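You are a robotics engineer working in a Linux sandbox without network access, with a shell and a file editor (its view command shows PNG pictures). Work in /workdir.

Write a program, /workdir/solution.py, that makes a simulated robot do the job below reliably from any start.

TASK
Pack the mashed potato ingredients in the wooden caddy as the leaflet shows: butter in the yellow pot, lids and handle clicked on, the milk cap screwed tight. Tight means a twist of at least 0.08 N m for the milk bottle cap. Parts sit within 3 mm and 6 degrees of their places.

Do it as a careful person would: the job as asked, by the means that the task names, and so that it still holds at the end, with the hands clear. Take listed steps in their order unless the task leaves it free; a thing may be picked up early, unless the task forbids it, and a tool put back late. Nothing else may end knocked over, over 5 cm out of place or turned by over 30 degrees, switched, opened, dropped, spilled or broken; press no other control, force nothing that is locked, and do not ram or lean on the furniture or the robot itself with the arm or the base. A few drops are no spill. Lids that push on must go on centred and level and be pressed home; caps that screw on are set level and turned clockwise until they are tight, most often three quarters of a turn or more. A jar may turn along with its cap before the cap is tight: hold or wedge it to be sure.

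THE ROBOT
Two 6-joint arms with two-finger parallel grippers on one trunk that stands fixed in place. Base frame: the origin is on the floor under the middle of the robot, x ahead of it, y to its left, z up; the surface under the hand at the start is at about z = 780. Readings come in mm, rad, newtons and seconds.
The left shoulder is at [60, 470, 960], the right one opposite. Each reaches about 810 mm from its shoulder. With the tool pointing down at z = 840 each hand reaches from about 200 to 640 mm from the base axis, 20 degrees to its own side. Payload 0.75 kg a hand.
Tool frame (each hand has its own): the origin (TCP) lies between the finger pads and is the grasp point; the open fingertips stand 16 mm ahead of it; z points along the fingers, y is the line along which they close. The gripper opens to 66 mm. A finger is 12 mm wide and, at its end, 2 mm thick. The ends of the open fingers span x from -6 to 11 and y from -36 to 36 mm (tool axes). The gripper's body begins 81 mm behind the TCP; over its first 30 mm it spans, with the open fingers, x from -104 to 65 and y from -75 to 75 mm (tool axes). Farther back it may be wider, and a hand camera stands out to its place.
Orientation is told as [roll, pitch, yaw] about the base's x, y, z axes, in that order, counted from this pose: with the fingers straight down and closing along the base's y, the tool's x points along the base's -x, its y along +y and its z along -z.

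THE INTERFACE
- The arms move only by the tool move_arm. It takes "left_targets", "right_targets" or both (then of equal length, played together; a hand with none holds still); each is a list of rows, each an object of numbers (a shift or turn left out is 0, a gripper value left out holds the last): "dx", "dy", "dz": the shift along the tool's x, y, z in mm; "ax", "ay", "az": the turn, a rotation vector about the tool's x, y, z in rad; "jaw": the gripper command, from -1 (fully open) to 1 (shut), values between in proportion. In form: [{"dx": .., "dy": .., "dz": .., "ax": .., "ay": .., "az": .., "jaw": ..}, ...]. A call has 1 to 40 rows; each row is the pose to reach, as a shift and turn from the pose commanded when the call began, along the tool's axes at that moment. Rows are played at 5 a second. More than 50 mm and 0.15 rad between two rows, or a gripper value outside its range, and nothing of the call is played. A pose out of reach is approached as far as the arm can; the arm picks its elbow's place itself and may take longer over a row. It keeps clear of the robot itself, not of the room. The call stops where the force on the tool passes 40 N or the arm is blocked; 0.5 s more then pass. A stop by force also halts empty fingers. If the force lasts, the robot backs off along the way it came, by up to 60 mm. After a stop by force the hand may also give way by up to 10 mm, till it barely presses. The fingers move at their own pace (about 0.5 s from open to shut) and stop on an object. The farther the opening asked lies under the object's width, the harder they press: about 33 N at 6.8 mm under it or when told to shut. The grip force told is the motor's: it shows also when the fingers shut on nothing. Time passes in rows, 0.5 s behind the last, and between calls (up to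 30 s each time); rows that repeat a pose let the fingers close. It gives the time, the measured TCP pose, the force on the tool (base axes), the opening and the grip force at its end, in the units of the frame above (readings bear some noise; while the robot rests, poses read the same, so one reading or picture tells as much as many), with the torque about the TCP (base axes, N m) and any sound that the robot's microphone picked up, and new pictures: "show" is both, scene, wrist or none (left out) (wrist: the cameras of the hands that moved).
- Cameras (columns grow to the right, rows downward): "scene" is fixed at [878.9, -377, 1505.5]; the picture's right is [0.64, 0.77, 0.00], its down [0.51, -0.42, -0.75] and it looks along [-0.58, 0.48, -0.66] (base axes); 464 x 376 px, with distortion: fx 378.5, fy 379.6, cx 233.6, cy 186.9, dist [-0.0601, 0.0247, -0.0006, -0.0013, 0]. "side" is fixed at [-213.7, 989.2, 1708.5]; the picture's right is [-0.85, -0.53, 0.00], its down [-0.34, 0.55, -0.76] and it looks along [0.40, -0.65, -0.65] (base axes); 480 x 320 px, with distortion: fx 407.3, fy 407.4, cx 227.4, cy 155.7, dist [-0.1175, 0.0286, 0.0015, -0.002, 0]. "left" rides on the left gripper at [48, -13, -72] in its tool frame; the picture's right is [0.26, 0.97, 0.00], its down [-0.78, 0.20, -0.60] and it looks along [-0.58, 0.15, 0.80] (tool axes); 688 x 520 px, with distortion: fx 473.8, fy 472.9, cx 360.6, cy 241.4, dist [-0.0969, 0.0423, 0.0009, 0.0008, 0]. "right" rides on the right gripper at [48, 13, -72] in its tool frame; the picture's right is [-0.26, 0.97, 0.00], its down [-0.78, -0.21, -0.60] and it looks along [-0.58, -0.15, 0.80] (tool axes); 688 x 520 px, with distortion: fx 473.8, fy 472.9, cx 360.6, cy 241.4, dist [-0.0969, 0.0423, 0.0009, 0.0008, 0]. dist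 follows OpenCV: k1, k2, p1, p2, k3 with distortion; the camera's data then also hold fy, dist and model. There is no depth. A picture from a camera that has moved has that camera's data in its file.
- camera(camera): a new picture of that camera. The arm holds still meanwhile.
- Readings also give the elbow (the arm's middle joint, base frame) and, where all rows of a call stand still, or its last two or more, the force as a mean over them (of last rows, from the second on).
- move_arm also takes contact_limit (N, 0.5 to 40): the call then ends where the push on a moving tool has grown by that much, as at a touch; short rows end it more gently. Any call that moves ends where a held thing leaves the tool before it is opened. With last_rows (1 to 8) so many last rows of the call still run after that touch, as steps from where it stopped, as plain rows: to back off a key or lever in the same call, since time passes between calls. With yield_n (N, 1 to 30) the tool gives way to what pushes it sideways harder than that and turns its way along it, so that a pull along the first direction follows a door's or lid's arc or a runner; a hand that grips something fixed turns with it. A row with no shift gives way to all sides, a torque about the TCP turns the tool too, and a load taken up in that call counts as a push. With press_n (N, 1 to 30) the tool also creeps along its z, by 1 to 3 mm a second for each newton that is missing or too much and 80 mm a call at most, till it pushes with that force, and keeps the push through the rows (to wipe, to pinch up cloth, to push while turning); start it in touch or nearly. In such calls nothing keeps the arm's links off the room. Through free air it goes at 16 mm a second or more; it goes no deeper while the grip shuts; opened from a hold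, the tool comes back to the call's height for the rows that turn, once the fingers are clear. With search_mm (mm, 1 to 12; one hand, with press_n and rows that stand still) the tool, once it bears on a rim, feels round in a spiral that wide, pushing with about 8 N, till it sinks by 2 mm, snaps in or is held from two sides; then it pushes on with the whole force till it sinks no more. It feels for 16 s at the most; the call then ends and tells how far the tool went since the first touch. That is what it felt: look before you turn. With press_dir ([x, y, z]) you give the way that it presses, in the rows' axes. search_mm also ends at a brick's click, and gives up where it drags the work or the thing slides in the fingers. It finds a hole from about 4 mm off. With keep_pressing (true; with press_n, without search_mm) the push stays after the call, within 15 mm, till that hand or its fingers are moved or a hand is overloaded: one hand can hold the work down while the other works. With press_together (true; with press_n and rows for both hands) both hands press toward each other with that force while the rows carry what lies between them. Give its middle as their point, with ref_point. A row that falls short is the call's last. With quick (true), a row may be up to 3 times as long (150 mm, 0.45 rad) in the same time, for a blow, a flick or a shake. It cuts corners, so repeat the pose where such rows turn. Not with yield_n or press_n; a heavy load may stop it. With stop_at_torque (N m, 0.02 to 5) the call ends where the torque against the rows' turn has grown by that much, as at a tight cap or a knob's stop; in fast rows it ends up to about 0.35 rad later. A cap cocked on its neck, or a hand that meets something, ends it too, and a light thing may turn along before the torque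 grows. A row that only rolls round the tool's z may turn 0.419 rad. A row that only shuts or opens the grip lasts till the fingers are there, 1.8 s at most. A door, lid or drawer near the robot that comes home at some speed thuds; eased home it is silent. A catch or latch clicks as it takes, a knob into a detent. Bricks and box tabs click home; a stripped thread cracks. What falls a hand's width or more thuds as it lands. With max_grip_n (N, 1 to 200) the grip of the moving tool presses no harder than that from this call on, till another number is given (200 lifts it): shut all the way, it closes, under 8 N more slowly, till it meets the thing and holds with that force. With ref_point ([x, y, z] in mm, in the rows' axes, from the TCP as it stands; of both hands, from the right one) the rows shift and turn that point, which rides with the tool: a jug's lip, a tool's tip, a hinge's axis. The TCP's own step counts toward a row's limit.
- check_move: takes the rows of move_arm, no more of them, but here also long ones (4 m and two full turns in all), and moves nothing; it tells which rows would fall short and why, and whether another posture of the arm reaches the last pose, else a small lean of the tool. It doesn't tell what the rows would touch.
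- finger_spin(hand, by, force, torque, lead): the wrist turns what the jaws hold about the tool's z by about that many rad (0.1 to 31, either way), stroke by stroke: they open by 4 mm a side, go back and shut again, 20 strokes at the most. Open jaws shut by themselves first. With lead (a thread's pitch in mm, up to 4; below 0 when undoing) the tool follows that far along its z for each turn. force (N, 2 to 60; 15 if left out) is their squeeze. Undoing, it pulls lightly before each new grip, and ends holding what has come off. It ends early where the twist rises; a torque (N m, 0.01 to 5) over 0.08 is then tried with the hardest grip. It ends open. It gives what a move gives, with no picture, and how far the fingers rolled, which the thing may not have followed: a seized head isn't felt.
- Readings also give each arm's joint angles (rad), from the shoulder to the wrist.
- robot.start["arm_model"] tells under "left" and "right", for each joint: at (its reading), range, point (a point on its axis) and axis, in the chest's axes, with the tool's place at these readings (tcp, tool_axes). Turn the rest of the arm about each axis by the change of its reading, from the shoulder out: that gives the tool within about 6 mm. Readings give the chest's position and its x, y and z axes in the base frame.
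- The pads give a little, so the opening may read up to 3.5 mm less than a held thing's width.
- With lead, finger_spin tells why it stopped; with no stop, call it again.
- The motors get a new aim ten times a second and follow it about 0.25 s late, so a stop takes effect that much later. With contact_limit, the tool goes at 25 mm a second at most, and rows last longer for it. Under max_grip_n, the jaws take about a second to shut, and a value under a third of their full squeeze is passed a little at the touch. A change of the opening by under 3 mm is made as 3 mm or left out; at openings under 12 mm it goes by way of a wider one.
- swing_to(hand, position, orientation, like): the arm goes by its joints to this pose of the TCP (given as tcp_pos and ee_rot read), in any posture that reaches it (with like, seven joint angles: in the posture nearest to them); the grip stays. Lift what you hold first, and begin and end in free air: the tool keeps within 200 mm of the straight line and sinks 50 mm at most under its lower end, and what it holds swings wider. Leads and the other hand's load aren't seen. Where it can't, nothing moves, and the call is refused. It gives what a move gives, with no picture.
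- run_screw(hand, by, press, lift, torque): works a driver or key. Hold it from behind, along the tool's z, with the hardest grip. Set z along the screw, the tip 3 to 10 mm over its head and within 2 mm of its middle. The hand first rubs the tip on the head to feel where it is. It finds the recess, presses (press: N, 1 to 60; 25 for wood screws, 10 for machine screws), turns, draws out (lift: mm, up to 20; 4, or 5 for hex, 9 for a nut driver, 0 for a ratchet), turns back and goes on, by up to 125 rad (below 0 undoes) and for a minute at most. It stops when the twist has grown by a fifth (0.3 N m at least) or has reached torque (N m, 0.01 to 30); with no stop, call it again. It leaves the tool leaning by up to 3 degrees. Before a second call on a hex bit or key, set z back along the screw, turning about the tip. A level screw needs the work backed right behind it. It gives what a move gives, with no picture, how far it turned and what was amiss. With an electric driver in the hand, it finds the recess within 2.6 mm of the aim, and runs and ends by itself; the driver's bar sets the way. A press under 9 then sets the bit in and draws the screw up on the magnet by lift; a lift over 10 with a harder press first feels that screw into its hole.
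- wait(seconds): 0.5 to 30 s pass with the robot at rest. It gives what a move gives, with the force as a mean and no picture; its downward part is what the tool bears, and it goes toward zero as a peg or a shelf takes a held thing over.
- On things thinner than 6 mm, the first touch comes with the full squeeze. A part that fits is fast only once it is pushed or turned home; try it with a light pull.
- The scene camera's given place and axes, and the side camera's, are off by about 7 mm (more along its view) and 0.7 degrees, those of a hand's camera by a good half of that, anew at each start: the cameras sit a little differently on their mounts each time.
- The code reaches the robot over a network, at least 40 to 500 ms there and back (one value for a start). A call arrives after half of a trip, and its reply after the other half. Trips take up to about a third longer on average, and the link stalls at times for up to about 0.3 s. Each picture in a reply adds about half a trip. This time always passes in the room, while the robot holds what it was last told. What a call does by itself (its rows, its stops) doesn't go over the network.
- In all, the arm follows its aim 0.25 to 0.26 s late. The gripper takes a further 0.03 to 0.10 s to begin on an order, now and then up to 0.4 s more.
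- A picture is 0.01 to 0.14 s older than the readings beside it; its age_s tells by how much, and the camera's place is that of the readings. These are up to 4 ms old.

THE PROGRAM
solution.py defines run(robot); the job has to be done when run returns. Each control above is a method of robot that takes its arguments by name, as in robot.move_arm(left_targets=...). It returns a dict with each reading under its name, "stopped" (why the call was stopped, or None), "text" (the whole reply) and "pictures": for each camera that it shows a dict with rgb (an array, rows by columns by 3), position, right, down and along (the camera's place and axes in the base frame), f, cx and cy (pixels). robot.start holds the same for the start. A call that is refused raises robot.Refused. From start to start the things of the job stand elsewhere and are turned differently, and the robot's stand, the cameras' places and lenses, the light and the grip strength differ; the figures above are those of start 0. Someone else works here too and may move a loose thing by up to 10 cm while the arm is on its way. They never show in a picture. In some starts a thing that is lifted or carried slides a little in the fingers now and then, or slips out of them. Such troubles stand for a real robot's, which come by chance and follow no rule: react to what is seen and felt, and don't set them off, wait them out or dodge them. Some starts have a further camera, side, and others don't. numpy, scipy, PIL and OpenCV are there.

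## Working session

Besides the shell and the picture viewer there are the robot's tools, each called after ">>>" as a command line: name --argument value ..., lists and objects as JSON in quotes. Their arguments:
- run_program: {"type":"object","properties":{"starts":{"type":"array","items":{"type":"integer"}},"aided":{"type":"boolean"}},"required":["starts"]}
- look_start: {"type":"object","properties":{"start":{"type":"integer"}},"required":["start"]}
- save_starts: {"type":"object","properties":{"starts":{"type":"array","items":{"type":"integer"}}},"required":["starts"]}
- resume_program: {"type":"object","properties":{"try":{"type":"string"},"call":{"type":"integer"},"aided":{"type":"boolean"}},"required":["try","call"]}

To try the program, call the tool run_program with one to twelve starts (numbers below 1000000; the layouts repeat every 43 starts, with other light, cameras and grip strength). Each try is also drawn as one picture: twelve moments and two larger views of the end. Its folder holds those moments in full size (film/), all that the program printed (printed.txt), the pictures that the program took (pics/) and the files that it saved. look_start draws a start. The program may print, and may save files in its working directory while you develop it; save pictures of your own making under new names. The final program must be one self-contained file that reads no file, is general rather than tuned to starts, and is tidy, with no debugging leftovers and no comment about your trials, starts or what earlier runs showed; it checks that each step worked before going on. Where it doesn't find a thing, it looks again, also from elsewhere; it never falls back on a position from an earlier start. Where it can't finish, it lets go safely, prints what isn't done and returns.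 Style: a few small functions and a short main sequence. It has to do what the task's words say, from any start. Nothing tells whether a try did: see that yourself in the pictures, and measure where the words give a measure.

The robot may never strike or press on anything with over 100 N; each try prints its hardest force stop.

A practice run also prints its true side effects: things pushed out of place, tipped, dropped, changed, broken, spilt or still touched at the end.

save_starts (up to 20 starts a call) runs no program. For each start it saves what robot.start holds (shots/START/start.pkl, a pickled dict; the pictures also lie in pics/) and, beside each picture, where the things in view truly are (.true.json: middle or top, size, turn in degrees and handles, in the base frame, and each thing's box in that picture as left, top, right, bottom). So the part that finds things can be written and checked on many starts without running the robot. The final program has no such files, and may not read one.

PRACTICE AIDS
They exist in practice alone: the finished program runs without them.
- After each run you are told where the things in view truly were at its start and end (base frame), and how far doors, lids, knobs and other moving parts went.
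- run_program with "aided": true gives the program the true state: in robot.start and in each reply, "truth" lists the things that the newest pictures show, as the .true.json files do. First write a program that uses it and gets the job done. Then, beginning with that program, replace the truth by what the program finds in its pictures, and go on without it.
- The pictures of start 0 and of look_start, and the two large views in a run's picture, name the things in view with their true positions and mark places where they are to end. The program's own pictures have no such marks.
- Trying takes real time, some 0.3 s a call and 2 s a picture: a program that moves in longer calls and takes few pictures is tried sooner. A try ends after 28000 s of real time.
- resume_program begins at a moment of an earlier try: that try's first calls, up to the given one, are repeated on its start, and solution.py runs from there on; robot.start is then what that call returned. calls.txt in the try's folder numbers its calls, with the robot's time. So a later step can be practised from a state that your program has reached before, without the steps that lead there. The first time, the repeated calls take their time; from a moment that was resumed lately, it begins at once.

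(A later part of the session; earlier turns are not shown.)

>>> run_program --starts '[166,149,134,139,157,186,204,179,131,137,140,141]' --aided true

```text
start 166: the program ran to its end; ended at 2217 s after 749 calls; force stops 0; side effects: none; picture: runs/057_start166/film.png
truly, at the start (base frame, mm): long divider middle [510.0, -230.0, 811.0], turned -90.0 degrees; short divider middle [465.0, -230.0, 811.0], turned -90.0 degrees; short divider middle [420.0, -230.0, 811.0], turned -90.0 degrees; garlic pot middle [280.0, 443.0, 820.0], turned 135.0 degrees; celery leaves pot middle [303.0, 340.0, 820.0], turned -90.0 degrees; cream cheese pot middle [303.0, 255.0, 820.0], turned -90.0 degrees; butter pot middle [393.0, 458.0, 820.0], turned -59.0 degrees; butter cube middle [393.0, 340.0, 804.0], turned -78.0 degrees; small milk bottle middle [313.0, -145.0, 837.0], turned -90.0 degrees; salt shaker middle [301.0, -424.0, 811.0], turned 37.0 degrees; pepper shaker middle [358.0, -332.0, 823.0], turned -90.0 degrees; purple pot lid middle [483.0, 340.0, 798.0], turned -90.0 degrees; green pot lid middle [393.0, 255.0, 798.0], turned -90.0 degrees; blue pot lid middle [496.0, 478.0, 796.0], turned 97.0 degrees; yellow pot lid middle [483.0, 255.0, 798.0], turned -90.0 degrees; milk bottle cap middle [376.0, -380.0, 795.0], turned 0.0 degrees
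truly, at the end (base frame, mm): long divider middle [357.0, 57.0, 817.0], turned -88.0 degrees; short divider middle [359.0, 20.0, 817.0], turned -178.0 degrees; short divider middle [357.0, 94.0, 817.0], turned -178.0 degrees; garlic pot middle [320.0, 130.0, 826.0], turned 104.0 degrees; celery leaves pot middle [320.0, 54.0, 826.0], turned -99.0 degrees; cream cheese pot middle [393.0, 132.0, 826.0], turned -97.0 degrees; butter pot middle [394.0, 58.0, 826.0], turned -97.0 degrees; butter cube middle [393.0, 60.0, 826.0], turned -148.0 degrees; small milk bottle middle [396.0, -16.0, 843.0], turned 21.0 degrees; salt shaker middle [323.0, -2.0, 829.0], turned 120.0 degrees; pepper shaker middle [324.0, -35.0, 829.0], turned -36.0 degrees; purple pot lid middle [320.0, 130.0, 853.0], turned -138.0 degrees; green pot lid middle [320.0, 54.0, 853.0], turned -136.0 degrees; blue pot lid middle [393.0, 132.0, 853.0], turned -7.0 degrees; yellow pot lid middle [394.0, 58.0, 853.0], turned -104.0 degrees; milk bottle cap middle [396.0, -16.0, 885.0], turned 77.0 degrees
The caddy is packed.
wall 4043 waited 3490 cpu 204 MB 309 calls 749

start 149: the program ran to its end; ended at 2009 s after 783 calls; force stops 0; side effects: none; picture: runs/057_start149/film.png
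truly, at the start (base frame, mm): long divider middle [510.0, -230.0, 811.0], turned -90.0 degrees; short divider middle [465.0, -230.0, 811.0], turned -90.0 degrees; short divider middle [420.0, -230.0, 811.0], turned -90.0 degrees; garlic pot middle [316.0, 518.0, 805.0], turned 180.0 degrees; celery leaves pot middle [303.0, 340.0, 820.0], turned -90.0 degrees; cream cheese pot middle [303.0, 255.0, 820.0], turned -90.0 degrees; butter pot middle [393.0, 425.0, 820.0], turned -90.0 degrees; butter cube middle [538.0, 209.0, 804.0], turned 88.0 degrees; small milk bottle middle [313.0, -145.0, 837.0], turned -90.0 degrees; salt shaker middle [262.0, -401.0, 811.0], turned -152.0 degrees; pepper shaker middle [325.0, -396.0, 811.0], turned 152.0 degrees; purple pot lid middle [483.0, 340.0, 798.0], turned -90.0 degrees; green pot lid middle [393.0, 255.0, 798.0], turned -90.0 degrees; blue pot lid middle [486.0, 465.0, 798.0], turned -26.0 degrees; yellow pot lid middle [483.0, 255.0, 798.0], turned -90.0 degrees; milk bottle cap middle [412.0, -119.0, 799.0], turned -82.0 degrees
truly, at the end (base frame, mm): long divider middle [362.0, 55.0, 817.0], turned -89.0 degrees; short divider middle [364.0, 18.0, 817.0], turned -179.0 degrees; short divider middle [362.0, 91.0, 817.0], turned 1.0 degrees; garlic pot middle [325.0, 127.0, 826.0], turned 170.0 degrees; celery leaves pot middle [325.0, 54.0, 826.0], turned -98.0 degrees; cream cheese pot middle [398.0, 129.0, 826.0], turned -87.0 degrees; butter pot middle [400.0, 55.0, 826.0], turned -120.0 degrees; butter cube middle [400.0, 58.0, 826.0], turned 98.0 degrees; small milk bottle middle [401.0, -20.0, 843.0], turned -103.0 degrees; salt shaker middle [328.0, -4.0, 829.0], turned -80.0 degrees; pepper shaker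 middle [329.0, -38.0, 829.0], turned -142.0 degrees; purple pot lid middle [325.0, 127.0, 853.0], turned -115.0 degrees; green pot lid middle [325.0, 54.0, 853.0], turned -82.0 degrees; blue pot lid middle [398.0, 129.0, 853.0], turned -77.0 degrees; yellow pot lid middle [400.0, 55.0, 853.0], turned -112.0 degrees; milk bottle cap middle [401.0, -20.0, 885.0], turned 78.0 degrees
The caddy is packed.
wall 3618 waited 3150 cpu 189 MB 308 calls 783

start 134: the program ran to its end; ended at 2358 s after 768 calls; force stops 0; side effects: none; picture: runs/057_start134/film.png
truly, at the start (base frame, mm): long divider middle [560.0, -330.0, 811.0], turned -90.0 degrees; short divider middle [515.0, -330.0, 811.0], turned -90.0 degrees; short divider middle [470.0, -330.0, 811.0], turned -90.0 degrees; garlic pot middle [340.0, 390.0, 814.0], turned 25.0 degrees; celery leaves pot middle [353.0, 240.0, 820.0], turned -90.0 degrees; cream cheese pot middle [353.0, 155.0, 820.0], turned -90.0 degrees; butter pot middle [447.0, 332.0, 820.0], turned 90.0 degrees; butter cube middle [443.0, 240.0, 804.0], turned -78.0 degrees; small milk bottle middle [363.0, -245.0, 837.0], turned -90.0 degrees; salt shaker middle [449.0, -499.0, 811.0], turned 17.0 degrees; pepper shaker middle [464.0, -222.0, 823.0], turned -86.0 degrees; purple pot lid middle [533.0, 240.0, 798.0], turned -90.0 degrees; green pot lid middle [443.0, 155.0, 798.0], turned -90.0 degrees; blue pot lid middle [533.0, 325.0, 798.0], turned -90.0 degrees; yellow pot lid middle [533.0, 155.0, 798.0], turned -90.0 degrees; milk bottle cap middle [348.0, -315.0, 799.0], turned -90.0 degrees
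truly, at the end (base frame, mm): long divider middle [409.0, -44.0, 817.0], turned -90.0 degrees; short divider middle [410.0, -81.0, 817.0], turned 180.0 degrees; short divider middle [410.0, -7.0, 817.0], turned 180.0 degrees; garlic pot middle [374.0, 30.0, 826.0], turned -80.0 degrees; celery leaves pot middle [372.0, -44.0, 826.0], turned -126.0 degrees; cream cheese pot middle [447.0, 29.0, 826.0], turned -93.0 degrees; butter pot middle [447.0, -44.0, 826.0], turned 25.0 degrees; butter cube middle [447.0, -40.0, 826.0], turned -147.0 degrees; small milk bottle middle [446.0, -119.0, 843.0], turned -57.0 degrees; salt shaker middle [373.0, -101.0, 829.0], turned 110.0 degrees; pepper shaker middle [373.0, -135.0, 829.0], turned -74.0 degrees; purple pot lid middle [374.0, 30.0, 853.0], turned -117.0 degrees; green pot lid middle [372.0, -44.0, 853.0], turned -99.0 degrees; blue pot lid middle [447.0, 29.0, 853.0], turned -120.0 degrees; yellow pot lid middle [447.0, -44.0, 853.0], turned -85.0 degrees; milk bottle cap middle [446.0, -119.0, 885.0], turned 117.0 degrees
The caddy is packed.
wall 3893 waited 3484 cpu 151 MB 300 calls 768

start 139: the program ran to its end; ended at 2048 s after 748 calls; force stops 0; side effects: none; picture: runs/057_start139/film.png
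truly, at the start (base frame, mm): long divider middle [510.0, -280.0, 811.0], turned -90.0 degrees; short divider middle [465.0, -280.0, 811.0], turned -90.0 degrees; short divider middle [420.0, -280.0, 811.0], turned -90.0 degrees; garlic pot middle [308.0, 395.0, 820.0], turned 153.0 degrees; celery leaves pot middle [303.0, 290.0, 820.0], turned -90.0 degrees; cream cheese pot middle [303.0, 205.0, 820.0], turned -90.0 degrees; butter pot middle [403.0, 373.0, 820.0], turned 67.0 degrees; butter cube middle [393.0, 290.0, 804.0], turned -78.0 degrees; small milk bottle middle [313.0, -195.0, 837.0], turned -90.0 degrees; salt shaker middle [349.0, -466.0, 811.0], turned 82.0 degrees; pepper shaker middle [415.0, -466.0, 794.0], turned 0.0 degrees; purple pot lid middle [483.0, 290.0, 798.0], turned -90.0 degrees; green pot lid middle [393.0, 205.0, 798.0], turned -90.0 degrees; blue pot lid middle [483.0, 375.0, 798.0], turned -90.0 degrees; yellow pot lid middle [483.0, 205.0, 798.0], turned -90.0 degrees; milk bottle cap middle [298.0, -265.0, 799.0], turned -90.0 degrees
truly, at the end (base frame, mm): long divider middle [363.0, 5.0, 817.0], turned -89.0 degrees; short divider middle [364.0, -33.0, 817.0], turned -179.0 degrees; short divider middle [362.0, 41.0, 817.0], turned -179.0 degrees; garlic pot middle [325.0, 76.0, 826.0], turned 137.0 degrees; celery leaves pot middle [326.0, 3.0, 826.0], turned -97.0 degrees; cream cheese pot middle [398.0, 79.0, 826.0], turned -83.0 degrees; butter pot middle [399.0, 4.0, 826.0], turned 42.0 degrees; butter cube middle [397.0, 7.0, 826.0], turned -148.0 degrees; small milk bottle middle [403.0, -69.0, 843.0], turned -109.0 degrees; salt shaker middle [328.0, -54.0, 829.0], turned 167.0 degrees; pepper shaker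 middle [329.0, -87.0, 829.0], turned -71.0 degrees; purple pot lid middle [325.0, 76.0, 853.0], turned -127.0 degrees; green pot lid middle [326.0, 3.0, 853.0], turned -109.0 degrees; blue pot lid middle [398.0, 79.0, 853.0], turned -126.0 degrees; yellow pot lid middle [399.0, 4.0, 853.0], turned -111.0 degrees; milk bottle cap middle [403.0, -69.0, 885.0], turned 68.0 degrees
The caddy is packed.
wall 3517 waited 3003 cpu 193 MB 305 calls 748

start 157: the program ran to its end; ended at 1886 s after 725 calls; force stops 0; side effects: none; picture: runs/057_start157/film.png
truly, at the start (base frame, mm): long divider middle [510.0, -330.0, 811.0], turned -90.0 degrees; short divider middle [465.0, -330.0, 811.0], turned -90.0 degrees; short divider middle [420.0, -330.0, 811.0], turned -90.0 degrees; garlic pot middle [318.0, 348.0, 820.0], turned 44.0 degrees; celery leaves pot middle [303.0, 240.0, 820.0], turned -90.0 degrees; cream cheese pot middle [303.0, 155.0, 820.0], turned -90.0 degrees; butter pot middle [405.0, 338.0, 820.0], turned -11.0 degrees; butter cube middle [393.0, 240.0, 804.0], turned -78.0 degrees; small milk bottle middle [313.0, -245.0, 837.0], turned -90.0 degrees; salt shaker middle [404.0, -495.0, 811.0], turned 84.0 degrees; pepper shaker middle [358.0, -432.0, 823.0], turned -90.0 degrees; purple pot lid middle [483.0, 240.0, 798.0], turned -90.0 degrees; green pot lid middle [393.0, 155.0, 798.0], turned -90.0 degrees; blue pot lid middle [483.0, 325.0, 798.0], turned -90.0 degrees; yellow pot lid middle [483.0, 155.0, 798.0], turned -90.0 degrees; milk bottle cap middle [298.0, -508.0, 787.0], turned -126.0 degrees
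truly, at the end (base frame, mm): long divider middle [360.0, -46.0, 817.0], turned -90.0 degrees; short divider middle [361.0, -83.0, 817.0], turned 180.0 degrees; short divider middle [361.0, -9.0, 817.0], turned -180.0 degrees; garlic pot middle [323.0, 28.0, 826.0], turned 34.0 degrees; celery leaves pot middle [324.0, -47.0, 826.0], turned -107.0 degrees; cream cheese pot middle [397.0, 28.0, 826.0], turned -76.0 degrees; butter pot middle [397.0, -47.0, 826.0], turned 19.0 degrees; butter cube middle [398.0, -48.0, 826.0], turned -150.0 degrees; small milk bottle middle [397.0, -120.0, 843.0], turned 10.0 degrees; salt shaker middle [325.0, -103.0, 829.0], turned -172.0 degrees; pepper shaker middle [325.0, -137.0, 829.0], turned -27.0 degrees; purple pot lid middle [323.0, 28.0, 853.0], turned -121.0 degrees; green pot lid middle [324.0, -47.0, 853.0], turned -82.0 degrees; blue pot lid middle [397.0, 28.0, 853.0], turned -135.0 degrees; yellow pot lid middle [397.0, -47.0, 853.0], turned -112.0 degrees; milk bottle cap middle [397.0, -120.0, 885.0], turned -113.0 degrees
The caddy is packed.
wall 3301 waited 2919 cpu 141 MB 299 calls 725

start 186: the program ran to its end; ended at 2028 s after 699 calls; force stops 1, the hardest at 41 N; side effects: none; picture: runs/057_start186/film.png
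truly, at the start (base frame, mm): long divider middle [460.0, -330.0, 811.0], turned -90.0 degrees; short divider middle [415.0, -330.0, 811.0], turned -90.0 degrees; short divider middle [370.0, -330.0, 811.0], turned -90.0 degrees; garlic pot middle [253.0, 325.0, 820.0], turned -90.0 degrees; celery leaves pot middle [253.0, 240.0, 820.0], turned -90.0 degrees; cream cheese pot middle [253.0, 155.0, 820.0], turned -90.0 degrees; butter pot middle [355.0, 337.0, 820.0], turned -53.0 degrees; butter cube middle [343.0, 240.0, 804.0], turned -78.0 degrees; small milk bottle middle [263.0, -245.0, 837.0], turned -90.0 degrees; salt shaker middle [308.0, -370.0, 823.0], turned -90.0 degrees; pepper shaker middle [348.0, -512.0, 811.0], turned -116.0 degrees; purple pot lid middle [433.0, 240.0, 798.0], turned -90.0 degrees; green pot lid middle [343.0, 155.0, 798.0], turned -90.0 degrees; blue pot lid middle [433.0, 325.0, 798.0], turned -90.0 degrees; yellow pot lid middle [433.0, 155.0, 798.0], turned -90.0 degrees; milk bottle cap middle [271.0, -501.0, 787.0], turned 51.0 degrees
truly, at the end (base frame, mm): long divider middle [314.0, -47.0, 817.0], turned -89.0 degrees; short divider middle [315.0, -84.0, 817.0], turned -179.0 degrees; short divider middle [313.0, -10.0, 817.0], turned -179.0 degrees; garlic pot middle [276.0, 25.0, 826.0], turned -101.0 degrees; celery leaves pot middle [276.0, -48.0, 826.0], turned -80.0 degrees; cream cheese pot middle [349.0, 28.0, 826.0], turned -91.0 degrees; butter pot middle [351.0, -46.0, 826.0], turned -110.0 degrees; butter cube middle [349.0, -42.0, 826.0], turned -57.0 degrees; small milk bottle middle [353.0, -121.0, 843.0], turned -98.0 degrees; salt shaker middle [279.0, -105.0, 829.0], turned -22.0 degrees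; pepper shaker middle [279.0, -139.0, 829.0], turned -15.0 degrees; purple pot lid middle [276.0, 25.0, 853.0], turned -120.0 degrees; green pot lid middle [276.0, -48.0, 853.0], turned -104.0 degrees; blue pot lid middle [349.0, 28.0, 853.0], turned -128.0 degrees; yellow pot lid middle [351.0, -46.0, 853.0], turned -100.0 degrees; milk bottle cap middle [353.0, -121.0, 885.0], turned -151.0 degrees
The caddy is packed.
wall 3402 waited 2986 cpu 158 MB 308 calls 699

start 204: the program ran to its end; ended at 2015 s after 730 calls; force stops 0; side effects: none; picture: runs/057_start204/film.png
truly, at the start (base frame, mm): long divider middle [460.0, -230.0, 811.0], turned -90.0 degrees; short divider middle [415.0, -230.0, 811.0], turned -90.0 degrees; short divider middle [370.0, -230.0, 811.0], turned -90.0 degrees; garlic pot middle [223.0, 413.0, 820.0], turned 91.0 degrees; celery leaves pot middle [253.0, 340.0, 820.0], turned -90.0 degrees; cream cheese pot middle [253.0, 255.0, 820.0], turned -90.0 degrees; butter pot middle [352.0, 439.0, 820.0], turned -156.0 degrees; butter cube middle [343.0, 340.0, 804.0], turned -78.0 degrees; small milk bottle middle [263.0, -145.0, 837.0], turned -90.0 degrees; salt shaker middle [308.0, -270.0, 823.0], turned -90.0 degrees; pepper shaker middle [314.0, -411.0, 811.0], turned -126.0 degrees; purple pot lid middle [433.0, 340.0, 798.0], turned -90.0 degrees; green pot lid middle [343.0, 255.0, 798.0], turned -90.0 degrees; blue pot lid middle [433.0, 425.0, 798.0], turned -90.0 degrees; yellow pot lid middle [433.0, 255.0, 798.0], turned -90.0 degrees; milk bottle cap middle [211.0, -391.0, 787.0], turned 14.0 degrees
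truly, at the end (base frame, mm): long divider middle [316.0, 57.0, 817.0], turned -89.0 degrees; short divider middle [317.0, 20.0, 817.0], turned -179.0 degrees; short divider middle [316.0, 94.0, 817.0], turned 0.0 degrees; garlic pot middle [278.0, 130.0, 826.0], turned 10.0 degrees; celery leaves pot middle [278.0, 57.0, 826.0], turned -101.0 degrees; cream cheese pot middle [353.0, 131.0, 826.0], turned -103.0 degrees; butter pot middle [352.0, 56.0, 826.0], turned 120.0 degrees; butter cube middle [354.0, 58.0, 826.0], turned -176.0 degrees; small milk bottle middle [355.0, -17.0, 843.0], turned -27.0 degrees; salt shaker middle [281.0, 0.0, 829.0], turned -34.0 degrees; pepper shaker middle [281.0, -34.0, 829.0], turned -62.0 degrees; purple pot lid middle [278.0, 130.0, 853.0], turned -135.0 degrees; green pot lid middle [278.0, 57.0, 853.0], turned -91.0 degrees; blue pot lid middle [353.0, 131.0, 853.0], turned -126.0 degrees; yellow pot lid middle [352.0, 56.0, 853.0], turned -117.0 degrees; milk bottle cap middle [355.0, -17.0, 885.0], turned -152.0 degrees
The caddy is packed.
wall 3458 waited 2938 cpu 188 MB 307 calls 730

start 179: the program ran to its end; ended at 2005 s after 754 calls; force stops 0; side effects: none; picture: runs/057_start179/film.png
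truly, at the start (base frame, mm): long divider middle [460.0, -280.0, 811.0], turned -90.0 degrees; short divider middle [415.0, -280.0, 811.0], turned -90.0 degrees; short divider middle [370.0, -280.0, 811.0], turned -90.0 degrees; garlic pot middle [215.0, 406.0, 820.0], turned -81.0 degrees; celery leaves pot middle [253.0, 290.0, 820.0], turned -90.0 degrees; cream cheese pot middle [253.0, 205.0, 820.0], turned -90.0 degrees; butter pot middle [332.0, 419.0, 820.0], turned 21.0 degrees; butter cube middle [343.0, 290.0, 804.0], turned -78.0 degrees; small milk bottle middle [263.0, -195.0, 837.0], turned -90.0 degrees; salt shaker middle [308.0, -320.0, 823.0], turned -90.0 degrees; pepper shaker middle [314.0, -459.0, 811.0], turned 36.0 degrees; purple pot lid middle [433.0, 290.0, 798.0], turned -90.0 degrees; green pot lid middle [343.0, 205.0, 798.0], turned -90.0 degrees; blue pot lid middle [410.0, 379.0, 798.0], turned -3.0 degrees; yellow pot lid middle [433.0, 205.0, 798.0], turned -90.0 degrees; milk bottle cap middle [257.0, -446.0, 787.0], turned -36.0 degrees
truly, at the end (base frame, mm): long divider middle [309.0, 2.0, 817.0], turned -89.0 degrees; short divider middle [310.0, -35.0, 817.0], turned -179.0 degrees; short divider middle [309.0, 38.0, 817.0], turned -179.0 degrees; garlic pot middle [271.0, 74.0, 826.0], turned -107.0 degrees; celery leaves pot middle [271.0, 0.0, 826.0], turned -88.0 degrees; cream cheese pot middle [344.0, 77.0, 826.0], turned -87.0 degrees; butter pot middle [347.0, 2.0, 826.0], turned -13.0 degrees; butter cube middle [345.0, 4.0, 826.0], turned -150.0 degrees; small milk bottle middle [348.0, -71.0, 843.0], turned 112.0 degrees; salt shaker middle [274.0, -56.0, 829.0], turned -18.0 degrees; pepper shaker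 middle [274.0, -91.0, 829.0], turned 125.0 degrees; purple pot lid middle [271.0, 74.0, 853.0], turned -118.0 degrees; green pot lid middle [271.0, 0.0, 853.0], turned -84.0 degrees; blue pot lid middle [344.0, 77.0, 853.0], turned -50.0 degrees; yellow pot lid middle [347.0, 2.0, 853.0], turned -114.0 degrees; milk bottle cap middle [348.0, -71.0, 885.0], turned -68.0 degrees
The caddy is packed.
wall 3461 waited 3070 cpu 146 MB 300 calls 754

start 131: the program ran to its end; ended at 1964 s after 783 calls; force stops 0; side effects: none; picture: runs/057_start131/film.png
truly, at the start (base frame, mm): long divider middle [510.0, -180.0, 811.0], turned -90.0 degrees; short divider middle [465.0, -180.0, 811.0], turned -90.0 degrees; short divider middle [420.0, -180.0, 811.0], turned -90.0 degrees; garlic pot middle [315.0, 499.0, 820.0], turned -2.0 degrees; celery leaves pot middle [303.0, 390.0, 820.0], turned -90.0 degrees; cream cheese pot middle [303.0, 305.0, 820.0], turned -90.0 degrees; butter pot middle [393.0, 475.0, 820.0], turned -90.0 degrees; butter cube middle [393.0, 390.0, 804.0], turned -78.0 degrees; small milk bottle middle [313.0, -95.0, 837.0], turned -90.0 degrees; salt shaker middle [358.0, -220.0, 823.0], turned -90.0 degrees; pepper shaker middle [278.0, -337.0, 811.0], turned -5.0 degrees; purple pot lid middle [483.0, 390.0, 798.0], turned -90.0 degrees; green pot lid middle [393.0, 305.0, 798.0], turned -90.0 degrees; blue pot lid middle [483.0, 475.0, 798.0], turned -90.0 degrees; yellow pot lid middle [483.0, 305.0, 798.0], turned -90.0 degrees; milk bottle cap middle [298.0, -165.0, 799.0], turned -90.0 degrees
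truly, at the end (base frame, mm): long divider middle [368.0, 102.0, 817.0], turned -90.0 degrees; short divider middle [369.0, 65.0, 817.0], turned -180.0 degrees; short divider middle [369.0, 138.0, 817.0], turned 0.0 degrees; garlic pot middle [331.0, 175.0, 826.0], turned -58.0 degrees; celery leaves pot middle [331.0, 102.0, 826.0], turned -115.0 degrees; cream cheese pot middle [406.0, 176.0, 826.0], turned -119.0 degrees; butter pot middle [405.0, 101.0, 826.0], turned -163.0 degrees; butter cube middle [407.0, 104.0, 826.0], turned -180.0 degrees; small milk bottle middle [407.0, 27.0, 843.0], turned -104.0 degrees; salt shaker middle [333.0, 44.0, 829.0], turned -49.0 degrees; pepper shaker middle [332.0, 10.0, 829.0], turned 50.0 degrees; purple pot lid middle [331.0, 175.0, 853.0], turned -134.0 degrees; green pot lid middle [331.0, 102.0, 853.0], turned -125.0 degrees; blue pot lid middle [406.0, 176.0, 853.0], turned -139.0 degrees; yellow pot lid middle [405.0, 101.0, 853.0], turned -101.0 degrees; milk bottle cap middle [407.0, 27.0, 885.0], turned 122.0 degrees
The caddy is packed.
wall 3465 waited 2976 cpu 185 MB 308 calls 783

start 137: the program ran to its end; ended at 3554 s after 1220 calls; force stops 0; side effects: none; picture: runs/057_start137/film.png
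truly, at the start (base frame, mm): long divider middle [610.0, -230.0, 811.0], turned -90.0 degrees; short divider middle [565.0, -230.0, 811.0], turned -90.0 degrees; short divider middle [520.0, -230.0, 811.0], turned -90.0 degrees; garlic pot middle [374.0, 408.0, 820.0], turned -100.0 degrees; celery leaves pot middle [403.0, 340.0, 820.0], turned -90.0 degrees; cream cheese pot middle [403.0, 255.0, 820.0], turned -90.0 degrees; butter pot middle [495.0, 444.0, 820.0], turned -7.0 degrees; butter cube middle [493.0, 340.0, 804.0], turned -78.0 degrees; small milk bottle middle [413.0, -145.0, 837.0], turned -90.0 degrees; salt shaker middle [559.0, -115.0, 823.0], turned -175.0 degrees; pepper shaker middle [492.0, -419.0, 811.0], turned -144.0 degrees; purple pot lid middle [583.0, 340.0, 798.0], turned -90.0 degrees; green pot lid middle [493.0, 255.0, 798.0], turned -90.0 degrees; blue pot lid middle [583.0, 425.0, 798.0], turned -90.0 degrees; yellow pot lid middle [583.0, 255.0, 798.0], turned -90.0 degrees; milk bottle cap middle [417.0, -422.0, 787.0], turned 137.0 degrees
truly, at the end (base frame, mm): long divider middle [489.0, 94.0, 817.0], turned -88.0 degrees; short divider middle [491.0, 57.0, 817.0], turned -178.0 degrees; short divider middle [488.0, 130.0, 817.0], turned 2.0 degrees; garlic pot middle [450.0, 168.0, 826.0], turned -122.0 degrees; celery leaves pot middle [451.0, 95.0, 826.0], turned -104.0 degrees; cream cheese pot middle [522.0, 169.0, 826.0], turned -106.0 degrees; butter pot middle [525.0, 94.0, 826.0], turned -38.0 degrees; butter cube middle [523.0, 98.0, 826.0], turned -134.0 degrees; small milk bottle middle [526.0, 18.0, 843.0], turned 6.0 degrees; salt shaker middle [451.0, 18.0, 820.0], turned 170.0 degrees; pepper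 shaker middle [492.0, -419.0, 811.0], turned -144.0 degrees; purple pot lid middle [450.0, 168.0, 853.0], turned -109.0 degrees; green pot lid middle [451.0, 95.0, 853.0], turned -121.0 degrees; blue pot lid middle [522.0, 169.0, 853.0], turned -124.0 degrees; yellow pot lid middle [525.0, 94.0, 853.0], turned -106.0 degrees; milk bottle cap middle [526.0, 18.0, 885.0], turned 161.0 degrees
Given up: the salt does not come to sit in its place. Still to pack: ['salt', 'pepper', 'salt top', 'pepper top', 'handle']
wall 6076 waited 5487 cpu 279 MB 308 calls 1220

start 140: the program ran to its end; ended at 2076 s after 752 calls; force stops 0; side effects: none; picture: runs/057_start140/film.png
truly, at the start (base frame, mm): long divider middle [510.0, -280.0, 811.0], turned -90.0 degrees; short divider middle [465.0, -280.0, 811.0], turned -90.0 degrees; short divider middle [420.0, -280.0, 811.0], turned -90.0 degrees; garlic pot middle [303.0, 375.0, 820.0], turned -90.0 degrees; celery leaves pot middle [303.0, 290.0, 820.0], turned -90.0 degrees; cream cheese pot middle [303.0, 205.0, 820.0], turned -90.0 degrees; butter pot middle [393.0, 375.0, 820.0], turned -90.0 degrees; butter cube middle [393.0, 290.0, 804.0], turned -78.0 degrees; small milk bottle middle [313.0, -195.0, 837.0], turned -90.0 degrees; salt shaker middle [416.0, -167.0, 823.0], turned 128.0 degrees; pepper shaker middle [430.0, -469.0, 794.0], turned -179.0 degrees; purple pot lid middle [483.0, 290.0, 798.0], turned -90.0 degrees; green pot lid middle [393.0, 205.0, 798.0], turned -90.0 degrees; blue pot lid middle [483.0, 375.0, 798.0], turned -90.0 degrees; yellow pot lid middle [483.0, 205.0, 798.0], turned -90.0 degrees; milk bottle cap middle [298.0, -265.0, 799.0], turned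 -90.0 degrees
truly, at the end (base frame, mm): long divider middle [364.0, 5.0, 817.0], turned -89.0 degrees; short divider middle [365.0, -32.0, 817.0], turned -179.0 degrees; short divider middle [364.0, 41.0, 817.0], turned -179.0 degrees; garlic pot middle [326.0, 77.0, 826.0], turned -118.0 degrees; celery leaves pot middle [327.0, 4.0, 826.0], turned -94.0 degrees; cream cheese pot middle [400.0, 79.0, 826.0], turned -85.0 degrees; butter pot middle [401.0, 6.0, 826.0], turned -113.0 degrees; butter cube middle [398.0, 11.0, 826.0], turned -154.0 degrees; small milk bottle middle [403.0, -70.0, 843.0], turned -79.0 degrees; salt shaker middle [328.0, -54.0, 829.0], turned 175.0 degrees; pepper shaker middle [329.0, -87.0, 829.0], turned -96.0 degrees; purple pot lid middle [326.0, 77.0, 853.0], turned -124.0 degrees; green pot lid middle [327.0, 4.0, 853.0], turned -84.0 degrees; blue pot lid middle [400.0, 79.0, 853.0], turned -124.0 degrees; yellow pot lid middle [401.0, 6.0, 853.0], turned -113.0 degrees; milk bottle cap middle [403.0, -70.0, 885.0], turned 93.0 degrees
The caddy is packed.
wall 3492 waited 3042 cpu 184 MB 310 calls 752

start 141: the program ran to its end; ended at 1981 s after 773 calls; force stops 0; side effects: none; picture: runs/057_start141/film.png
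truly, at the start (base frame, mm): long divider middle [510.0, -230.0, 811.0], turned -90.0 degrees; short divider middle [465.0, -230.0, 811.0], turned -90.0 degrees; short divider middle [420.0, -230.0, 811.0], turned -90.0 degrees; garlic pot middle [286.0, 422.0, 820.0], turned -9.0 degrees; celery leaves pot middle [303.0, 340.0, 820.0], turned -90.0 degrees; cream cheese pot middle [303.0, 255.0, 820.0], turned -90.0 degrees; butter pot middle [385.0, 415.0, 820.0], turned -55.0 degrees; butter cube middle [393.0, 340.0, 804.0], turned -78.0 degrees; small milk bottle middle [313.0, -145.0, 837.0], turned -90.0 degrees; salt shaker middle [358.0, -270.0, 823.0], turned -90.0 degrees; pepper shaker middle [322.0, -410.0, 811.0], turned 14.0 degrees; purple pot lid middle [483.0, 340.0, 798.0], turned -90.0 degrees; green pot lid middle [393.0, 255.0, 798.0], turned -90.0 degrees; blue pot lid middle [483.0, 466.0, 798.0], turned 101.0 degrees; yellow pot lid middle [483.0, 255.0, 798.0], turned -90.0 degrees; milk bottle cap middle [298.0, -215.0, 799.0], turned -90.0 degrees
truly, at the end (base frame, mm): long divider middle [361.0, 54.0, 817.0], turned -88.0 degrees; short divider middle [363.0, 17.0, 817.0], turned -178.0 degrees; short divider middle [360.0, 90.0, 817.0], turned 2.0 degrees; garlic pot middle [323.0, 126.0, 826.0], turned -35.0 degrees; celery leaves pot middle [324.0, 51.0, 826.0], turned -100.0 degrees; cream cheese pot middle [396.0, 129.0, 826.0], turned -88.0 degrees; butter pot middle [399.0, 54.0, 826.0], turned -90.0 degrees; butter cube middle [396.0, 58.0, 826.0], turned -155.0 degrees; small milk bottle middle [400.0, -18.0, 843.0], turned -126.0 degrees; salt shaker middle [326.0, -5.0, 829.0], turned -35.0 degrees; pepper shaker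 middle [327.0, -39.0, 829.0], turned 100.0 degrees; purple pot lid middle [323.0, 126.0, 853.0], turned -127.0 degrees; green pot lid middle [324.0, 51.0, 853.0], turned -90.0 degrees; blue pot lid middle [396.0, 129.0, 853.0], turned 62.0 degrees; yellow pot lid middle [399.0, 54.0, 853.0], turned -104.0 degrees; milk bottle cap middle [400.0, -18.0, 885.0], turned 69.0 degrees
The caddy is packed.
wall 3452 waited 2959 cpu 182 MB 310 calls 773
```

```bash
cd /workdir; grep -H "Trying again" runs/057*/dev.txt | cut -c6-; sed -n '/off milk cap/,$p' runs/057_start137/dev.txt | cut -c1-150 | head -75
```

```text
057_start131/dev.txt:Trying again: the milk cap is not where it was, or out of reach
057_start131/dev.txt:Trying again: the cap does not get tight
057_start134/dev.txt:Trying again: the milk bottle is not where it was, or out of reach
057_start134/dev.txt:Trying again: the cap has come off
057_start137/dev.txt:Trying again: the salt is not seen in its place
057_start137/dev.txt:Trying again: the salt does not settle
057_start137/dev.txt:Trying again: the salt does not settle
057_start137/dev.txt:Trying again: the salt does not settle
057_start137/dev.txt:Trying again: the salt does not settle
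057_start137/dev.txt:Trying again: the salt does not settle
057_start137/dev.txt:Trying again: the salt does not settle
057_start137/dev.txt:Trying again: the salt does not settle
057_start137/dev.txt:Trying again: the salt is not seen in its place
057_start139/dev.txt:Trying again: the green lid is not where it was, or out of reach
057_start140/dev.txt:Trying again: the pepper is not where it was, or out of reach
057_start157/dev.txt:Trying again: the yellow pot is not where it was, or out of reach
057_start166/dev.txt:Trying again: the left hand was stopped: stopped in row 4 (left hand): the held thing left the tool; the commanded pose is now the measured one
    off milk cap [-0.6 -1.7 -0.0]
    TRUE milk cap [35.7 -76.6 86.0 101.0] tilt 0
    spot salt q0.83 n101 [-0.3 0.5 0.0 -0.0 -0.0 -0.0]
    grip [-0.5 0.1 0.7 -0.0 0.1 -0.0] F [0.8 -0.9 -0.6] gap 41.7 
salt right True cost 0.17 tilt 15 t1649 call 568
    track caddy q0.75 n187 [0.0 0.8 -0.2 0.2 -0.1 0.1]
    held salt q0.85 n91 [-0.1 0.2 -0.6 -0.3 0.3 0.0]
    at 66 [-0.4 0.9 66.4 0.1 0.1 0.0] F [-3.1 -3.3 -2.4] gap 26.4 
    at 17 [0.9 1.4 19.6 0.2 -0.3 0.0] F [1.7 2.4 0.6] gap 26.4 
    track caddy q0.73 n234 [-0.2 -0.5 0.5 -0.1 0.3 0.2]
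    held salt q0.90 n91 [-0.0 0.0 0.0 0.0 -0.0 -0.0]
    at 14 [-2.5 -3.7 -0.0 -1.2 0.9 0.0] F [0.7 -0.5 1.9] gap 26.4 
    at -1 [-1.7 -0.5 -5.7 -0.3 0.4 -0.0] F [-3.0 -4.2 1.2] gap 26.4 
    track caddy q0.50 n314 [3.8 2.9 -0.3 -0.2 -0.2 -1.4]
    track caddy q0.73 n330 [3.9 16.6 -0.2 -0.0 -0.1 -1.4]
    spot salt q0.30 n99 [1.9 3.5 0.0 -0.0 0.1 0.0]
    track caddy q0.71 n538 [-0.4 -0.4 0.0 -0.2 0.1 0.1]
    spot salt q0.30 n106 [-0.3 0.3 -0.0 -0.1 -0.1 0.0]
    track caddy q0.78 n472 [0.2 0.5 -0.6 0.1 0.2 -0.1]
    spot salt q0.20 n101 [3.8 4.1 0.0 0.1 0.1 -0.0]
    track caddy q0.75 n466 [0.2 -0.2 -0.8 -0.2 -0.2 -0.1]
    spot salt q0.26 n92 [-3.7 2.0 0.0 -0.0 0.1 0.0]
    track caddy q0.76 n466 [0.6 -0.0 0.6 0.3 -0.1 0.1]
    spot salt q0.25 n102 [3.0 3.6 0.1 0.1 0.1 -0.0]
Trying again: the salt is not seen in its place
    track caddy q0.68 n568 [-0.4 -0.0 0.6 -0.2 0.1 -0.1]
    seek salt 0.51 [-49.0 -86.4 22.0 79.7]
    spot salt q0.65 n67 [-0.5 0.4 1.6 -2.2 1.2 -3.3]
    grip [0.7 -0.6 -1.5 0.1 -0.1 -0.2] F [5.3 -4.4 1.7] gap 42.0 
salt left False cost 4.17 tilt 70 t1844 call 626
    at 8 [0.2 0.9 6.5 0.2 0.1 -0.0] F [1.4 -0.9 -0.6] gap 26.4 
    at 0 [0.8 0.3 1.6 -0.1 -0.1 -0.0] F [-0.5 0.0 -0.7] gap 26.4 
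    spot salt q0.53 n99 [-3.8 2.7 3.4 -0.1 -0.0 -0.0]
    grip [1.1 0.4 1.4 -0.1 0.2 0.2] F [1.3 1.4 -1.2] gap 42.0 
salt right True cost 0.26 tilt 20 t1904 call 645
    track caddy q0.78 n196 [-0.2 -0.5 0.1 0.2 0.1 0.1]
    held salt q0.68 n90 [-0.1 0.5 -0.1 -0.1 0.2 0.0]
    held salt q0.68 n90 [-0.1 0.6 -0.2 -0.1 0.2 0.0]
    held salt q0.68 n90 [-0.1 0.6 -0.2 -0.1 0.3 0.0]
    held salt q0.60 n77 [-2.1 -3.8 -4.3 -7.6 3.8 -0.0]
    held salt q0.54 n86 [0.6 1.8 -1.8 3.7 -2.2 -0.3]
    held salt q0.51 n64 [-6.5 -19.9 12.0 -29.5 9.1 -0.2]
    held salt q0.33 n85 [5.8 19.2 6.5 28.7 -8.9 -0.3]
    held salt q0.61 n50 [-11.0 -32.4 19.3 -54.3 17.9 -1.0]
    held salt q0.23 n61 [9.0 35.9 19.1 47.8 -14.1 -0.4]
    held salt q0.65 n47 [-11.5 -36.2 23.8 -60.4 18.2 -0.7]
    held salt q0.39 n75 [8.6 39.2 14.7 57.1 -15.2 0.6]
    at 66 [-0.7 0.7 65.6 0.1 -0.0 0.0] F [-2.7 -2.9 -1.8] gap 26.4 
    at 17 [0.9 0.3 17.8 -0.1 -0.1 0.0] F [-1.5 -1.7 -1.1] gap 26.4 
    track caddy q0.74 n205 [-0.5 0.4 0.4 0.1 -0.1 0.1]
    held salt q0.72 n90 [0.0 -0.1 0.1 -0.0 -0.1 -0.0]
    at 14 [0.5 -0.5 12.9 -0.2 -0.1 -0.0] F [-0.9 -1.8 -2.2] gap 26.4 
    at -1 [1.7 2.9 5.8 0.8 -0.5 0.0] F [-3.3 -2.6 5.7] gap 26.4 
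    at 22 [-0.6 -2.1 17.5 -0.6 0.1 -0.0] F [-3.5 -1.7 -2.0] gap 26.4 
    track caddy q0.71 n217 [0.1 0.1 -0.4 -0.1 0.0 -0.0]
    held salt q0.70 n83 [-1.0 -2.5 0.8 -2.6 0.8 0.0]
    at 14 [-0.5 -0.3 12.4 -0.0 0.1 0.0] F [2.0 0.9 -0.6] gap 26.4 
    at -1 [2.4 2.7 6.2 0.7 -0.6 -0.0] F [-3.1 -1.6 3.1] gap 26.4 
    at 22 [-1.6 -2.8 14.0 -0.8 0.3 0.0] F [-0.7 -0.8 -0.2] gap 26.4 
    track caddy q0.71 n212 [1.3 0.9 0.0 0.0 -0.2 0.2]
    held salt q0.65 n82 [-0.8 -1.9 0.8 -1.7 0.7 0.0]
    held salt q0.66 n80 [-0.9 -2.2 1.2 -1.6 0.2 -0.0]
    held salt q0.65 n81 [-0.8 -1.8 0.5 -1.9 0.9 0.0]
    held salt q0.66 n83 [-0.8 -1.8 -0.5 -2.7 1.4 -0.0]
    held salt q0.50 n81 [-0.3 -0.8 -3.0 -0.7 0.3 0.0]
    held salt q0.55 n55 [-7.0 -22.5 9.9 -35.5 10.5 -0.1]
    held salt q0.33 n87 [6.1 19.9 6.0 30.1 -9.1 -0.3]
    held salt q0.67 n51 [-11.0 -34.7 17.7 -47.1 14.8 -0.6]
    held salt q0.43 n75 [6.5 26.1 16.8 45.4 -13.6 -0.7]
    held salt q0.61 n46 [-11.5 -38.8 30.7 -71.9 20.1 -0.1]
    held salt q0.38 n75 [9.9 42.7 31.0 66.7 -17.9 0.4]
    at 14 [0.0 -0.4 13.0 -0.1 -0.1 -0.0] F [-0.1 0.4 -1.8] gap 26.4 
    at -1 [2.3 4.1 8.0 0.8 -0.5 0.0] F [0.4 -0.9 7.2] gap 26.4 
    at 22 [-0.1 -0.6 16.1 -0.1 0.1 0.0] F [2.4 3.9 -0.7] gap 26.4 
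    track caddy q0.70 n193 [0.9 0.9 -0.0 -0.1 0.1 0.1]
```

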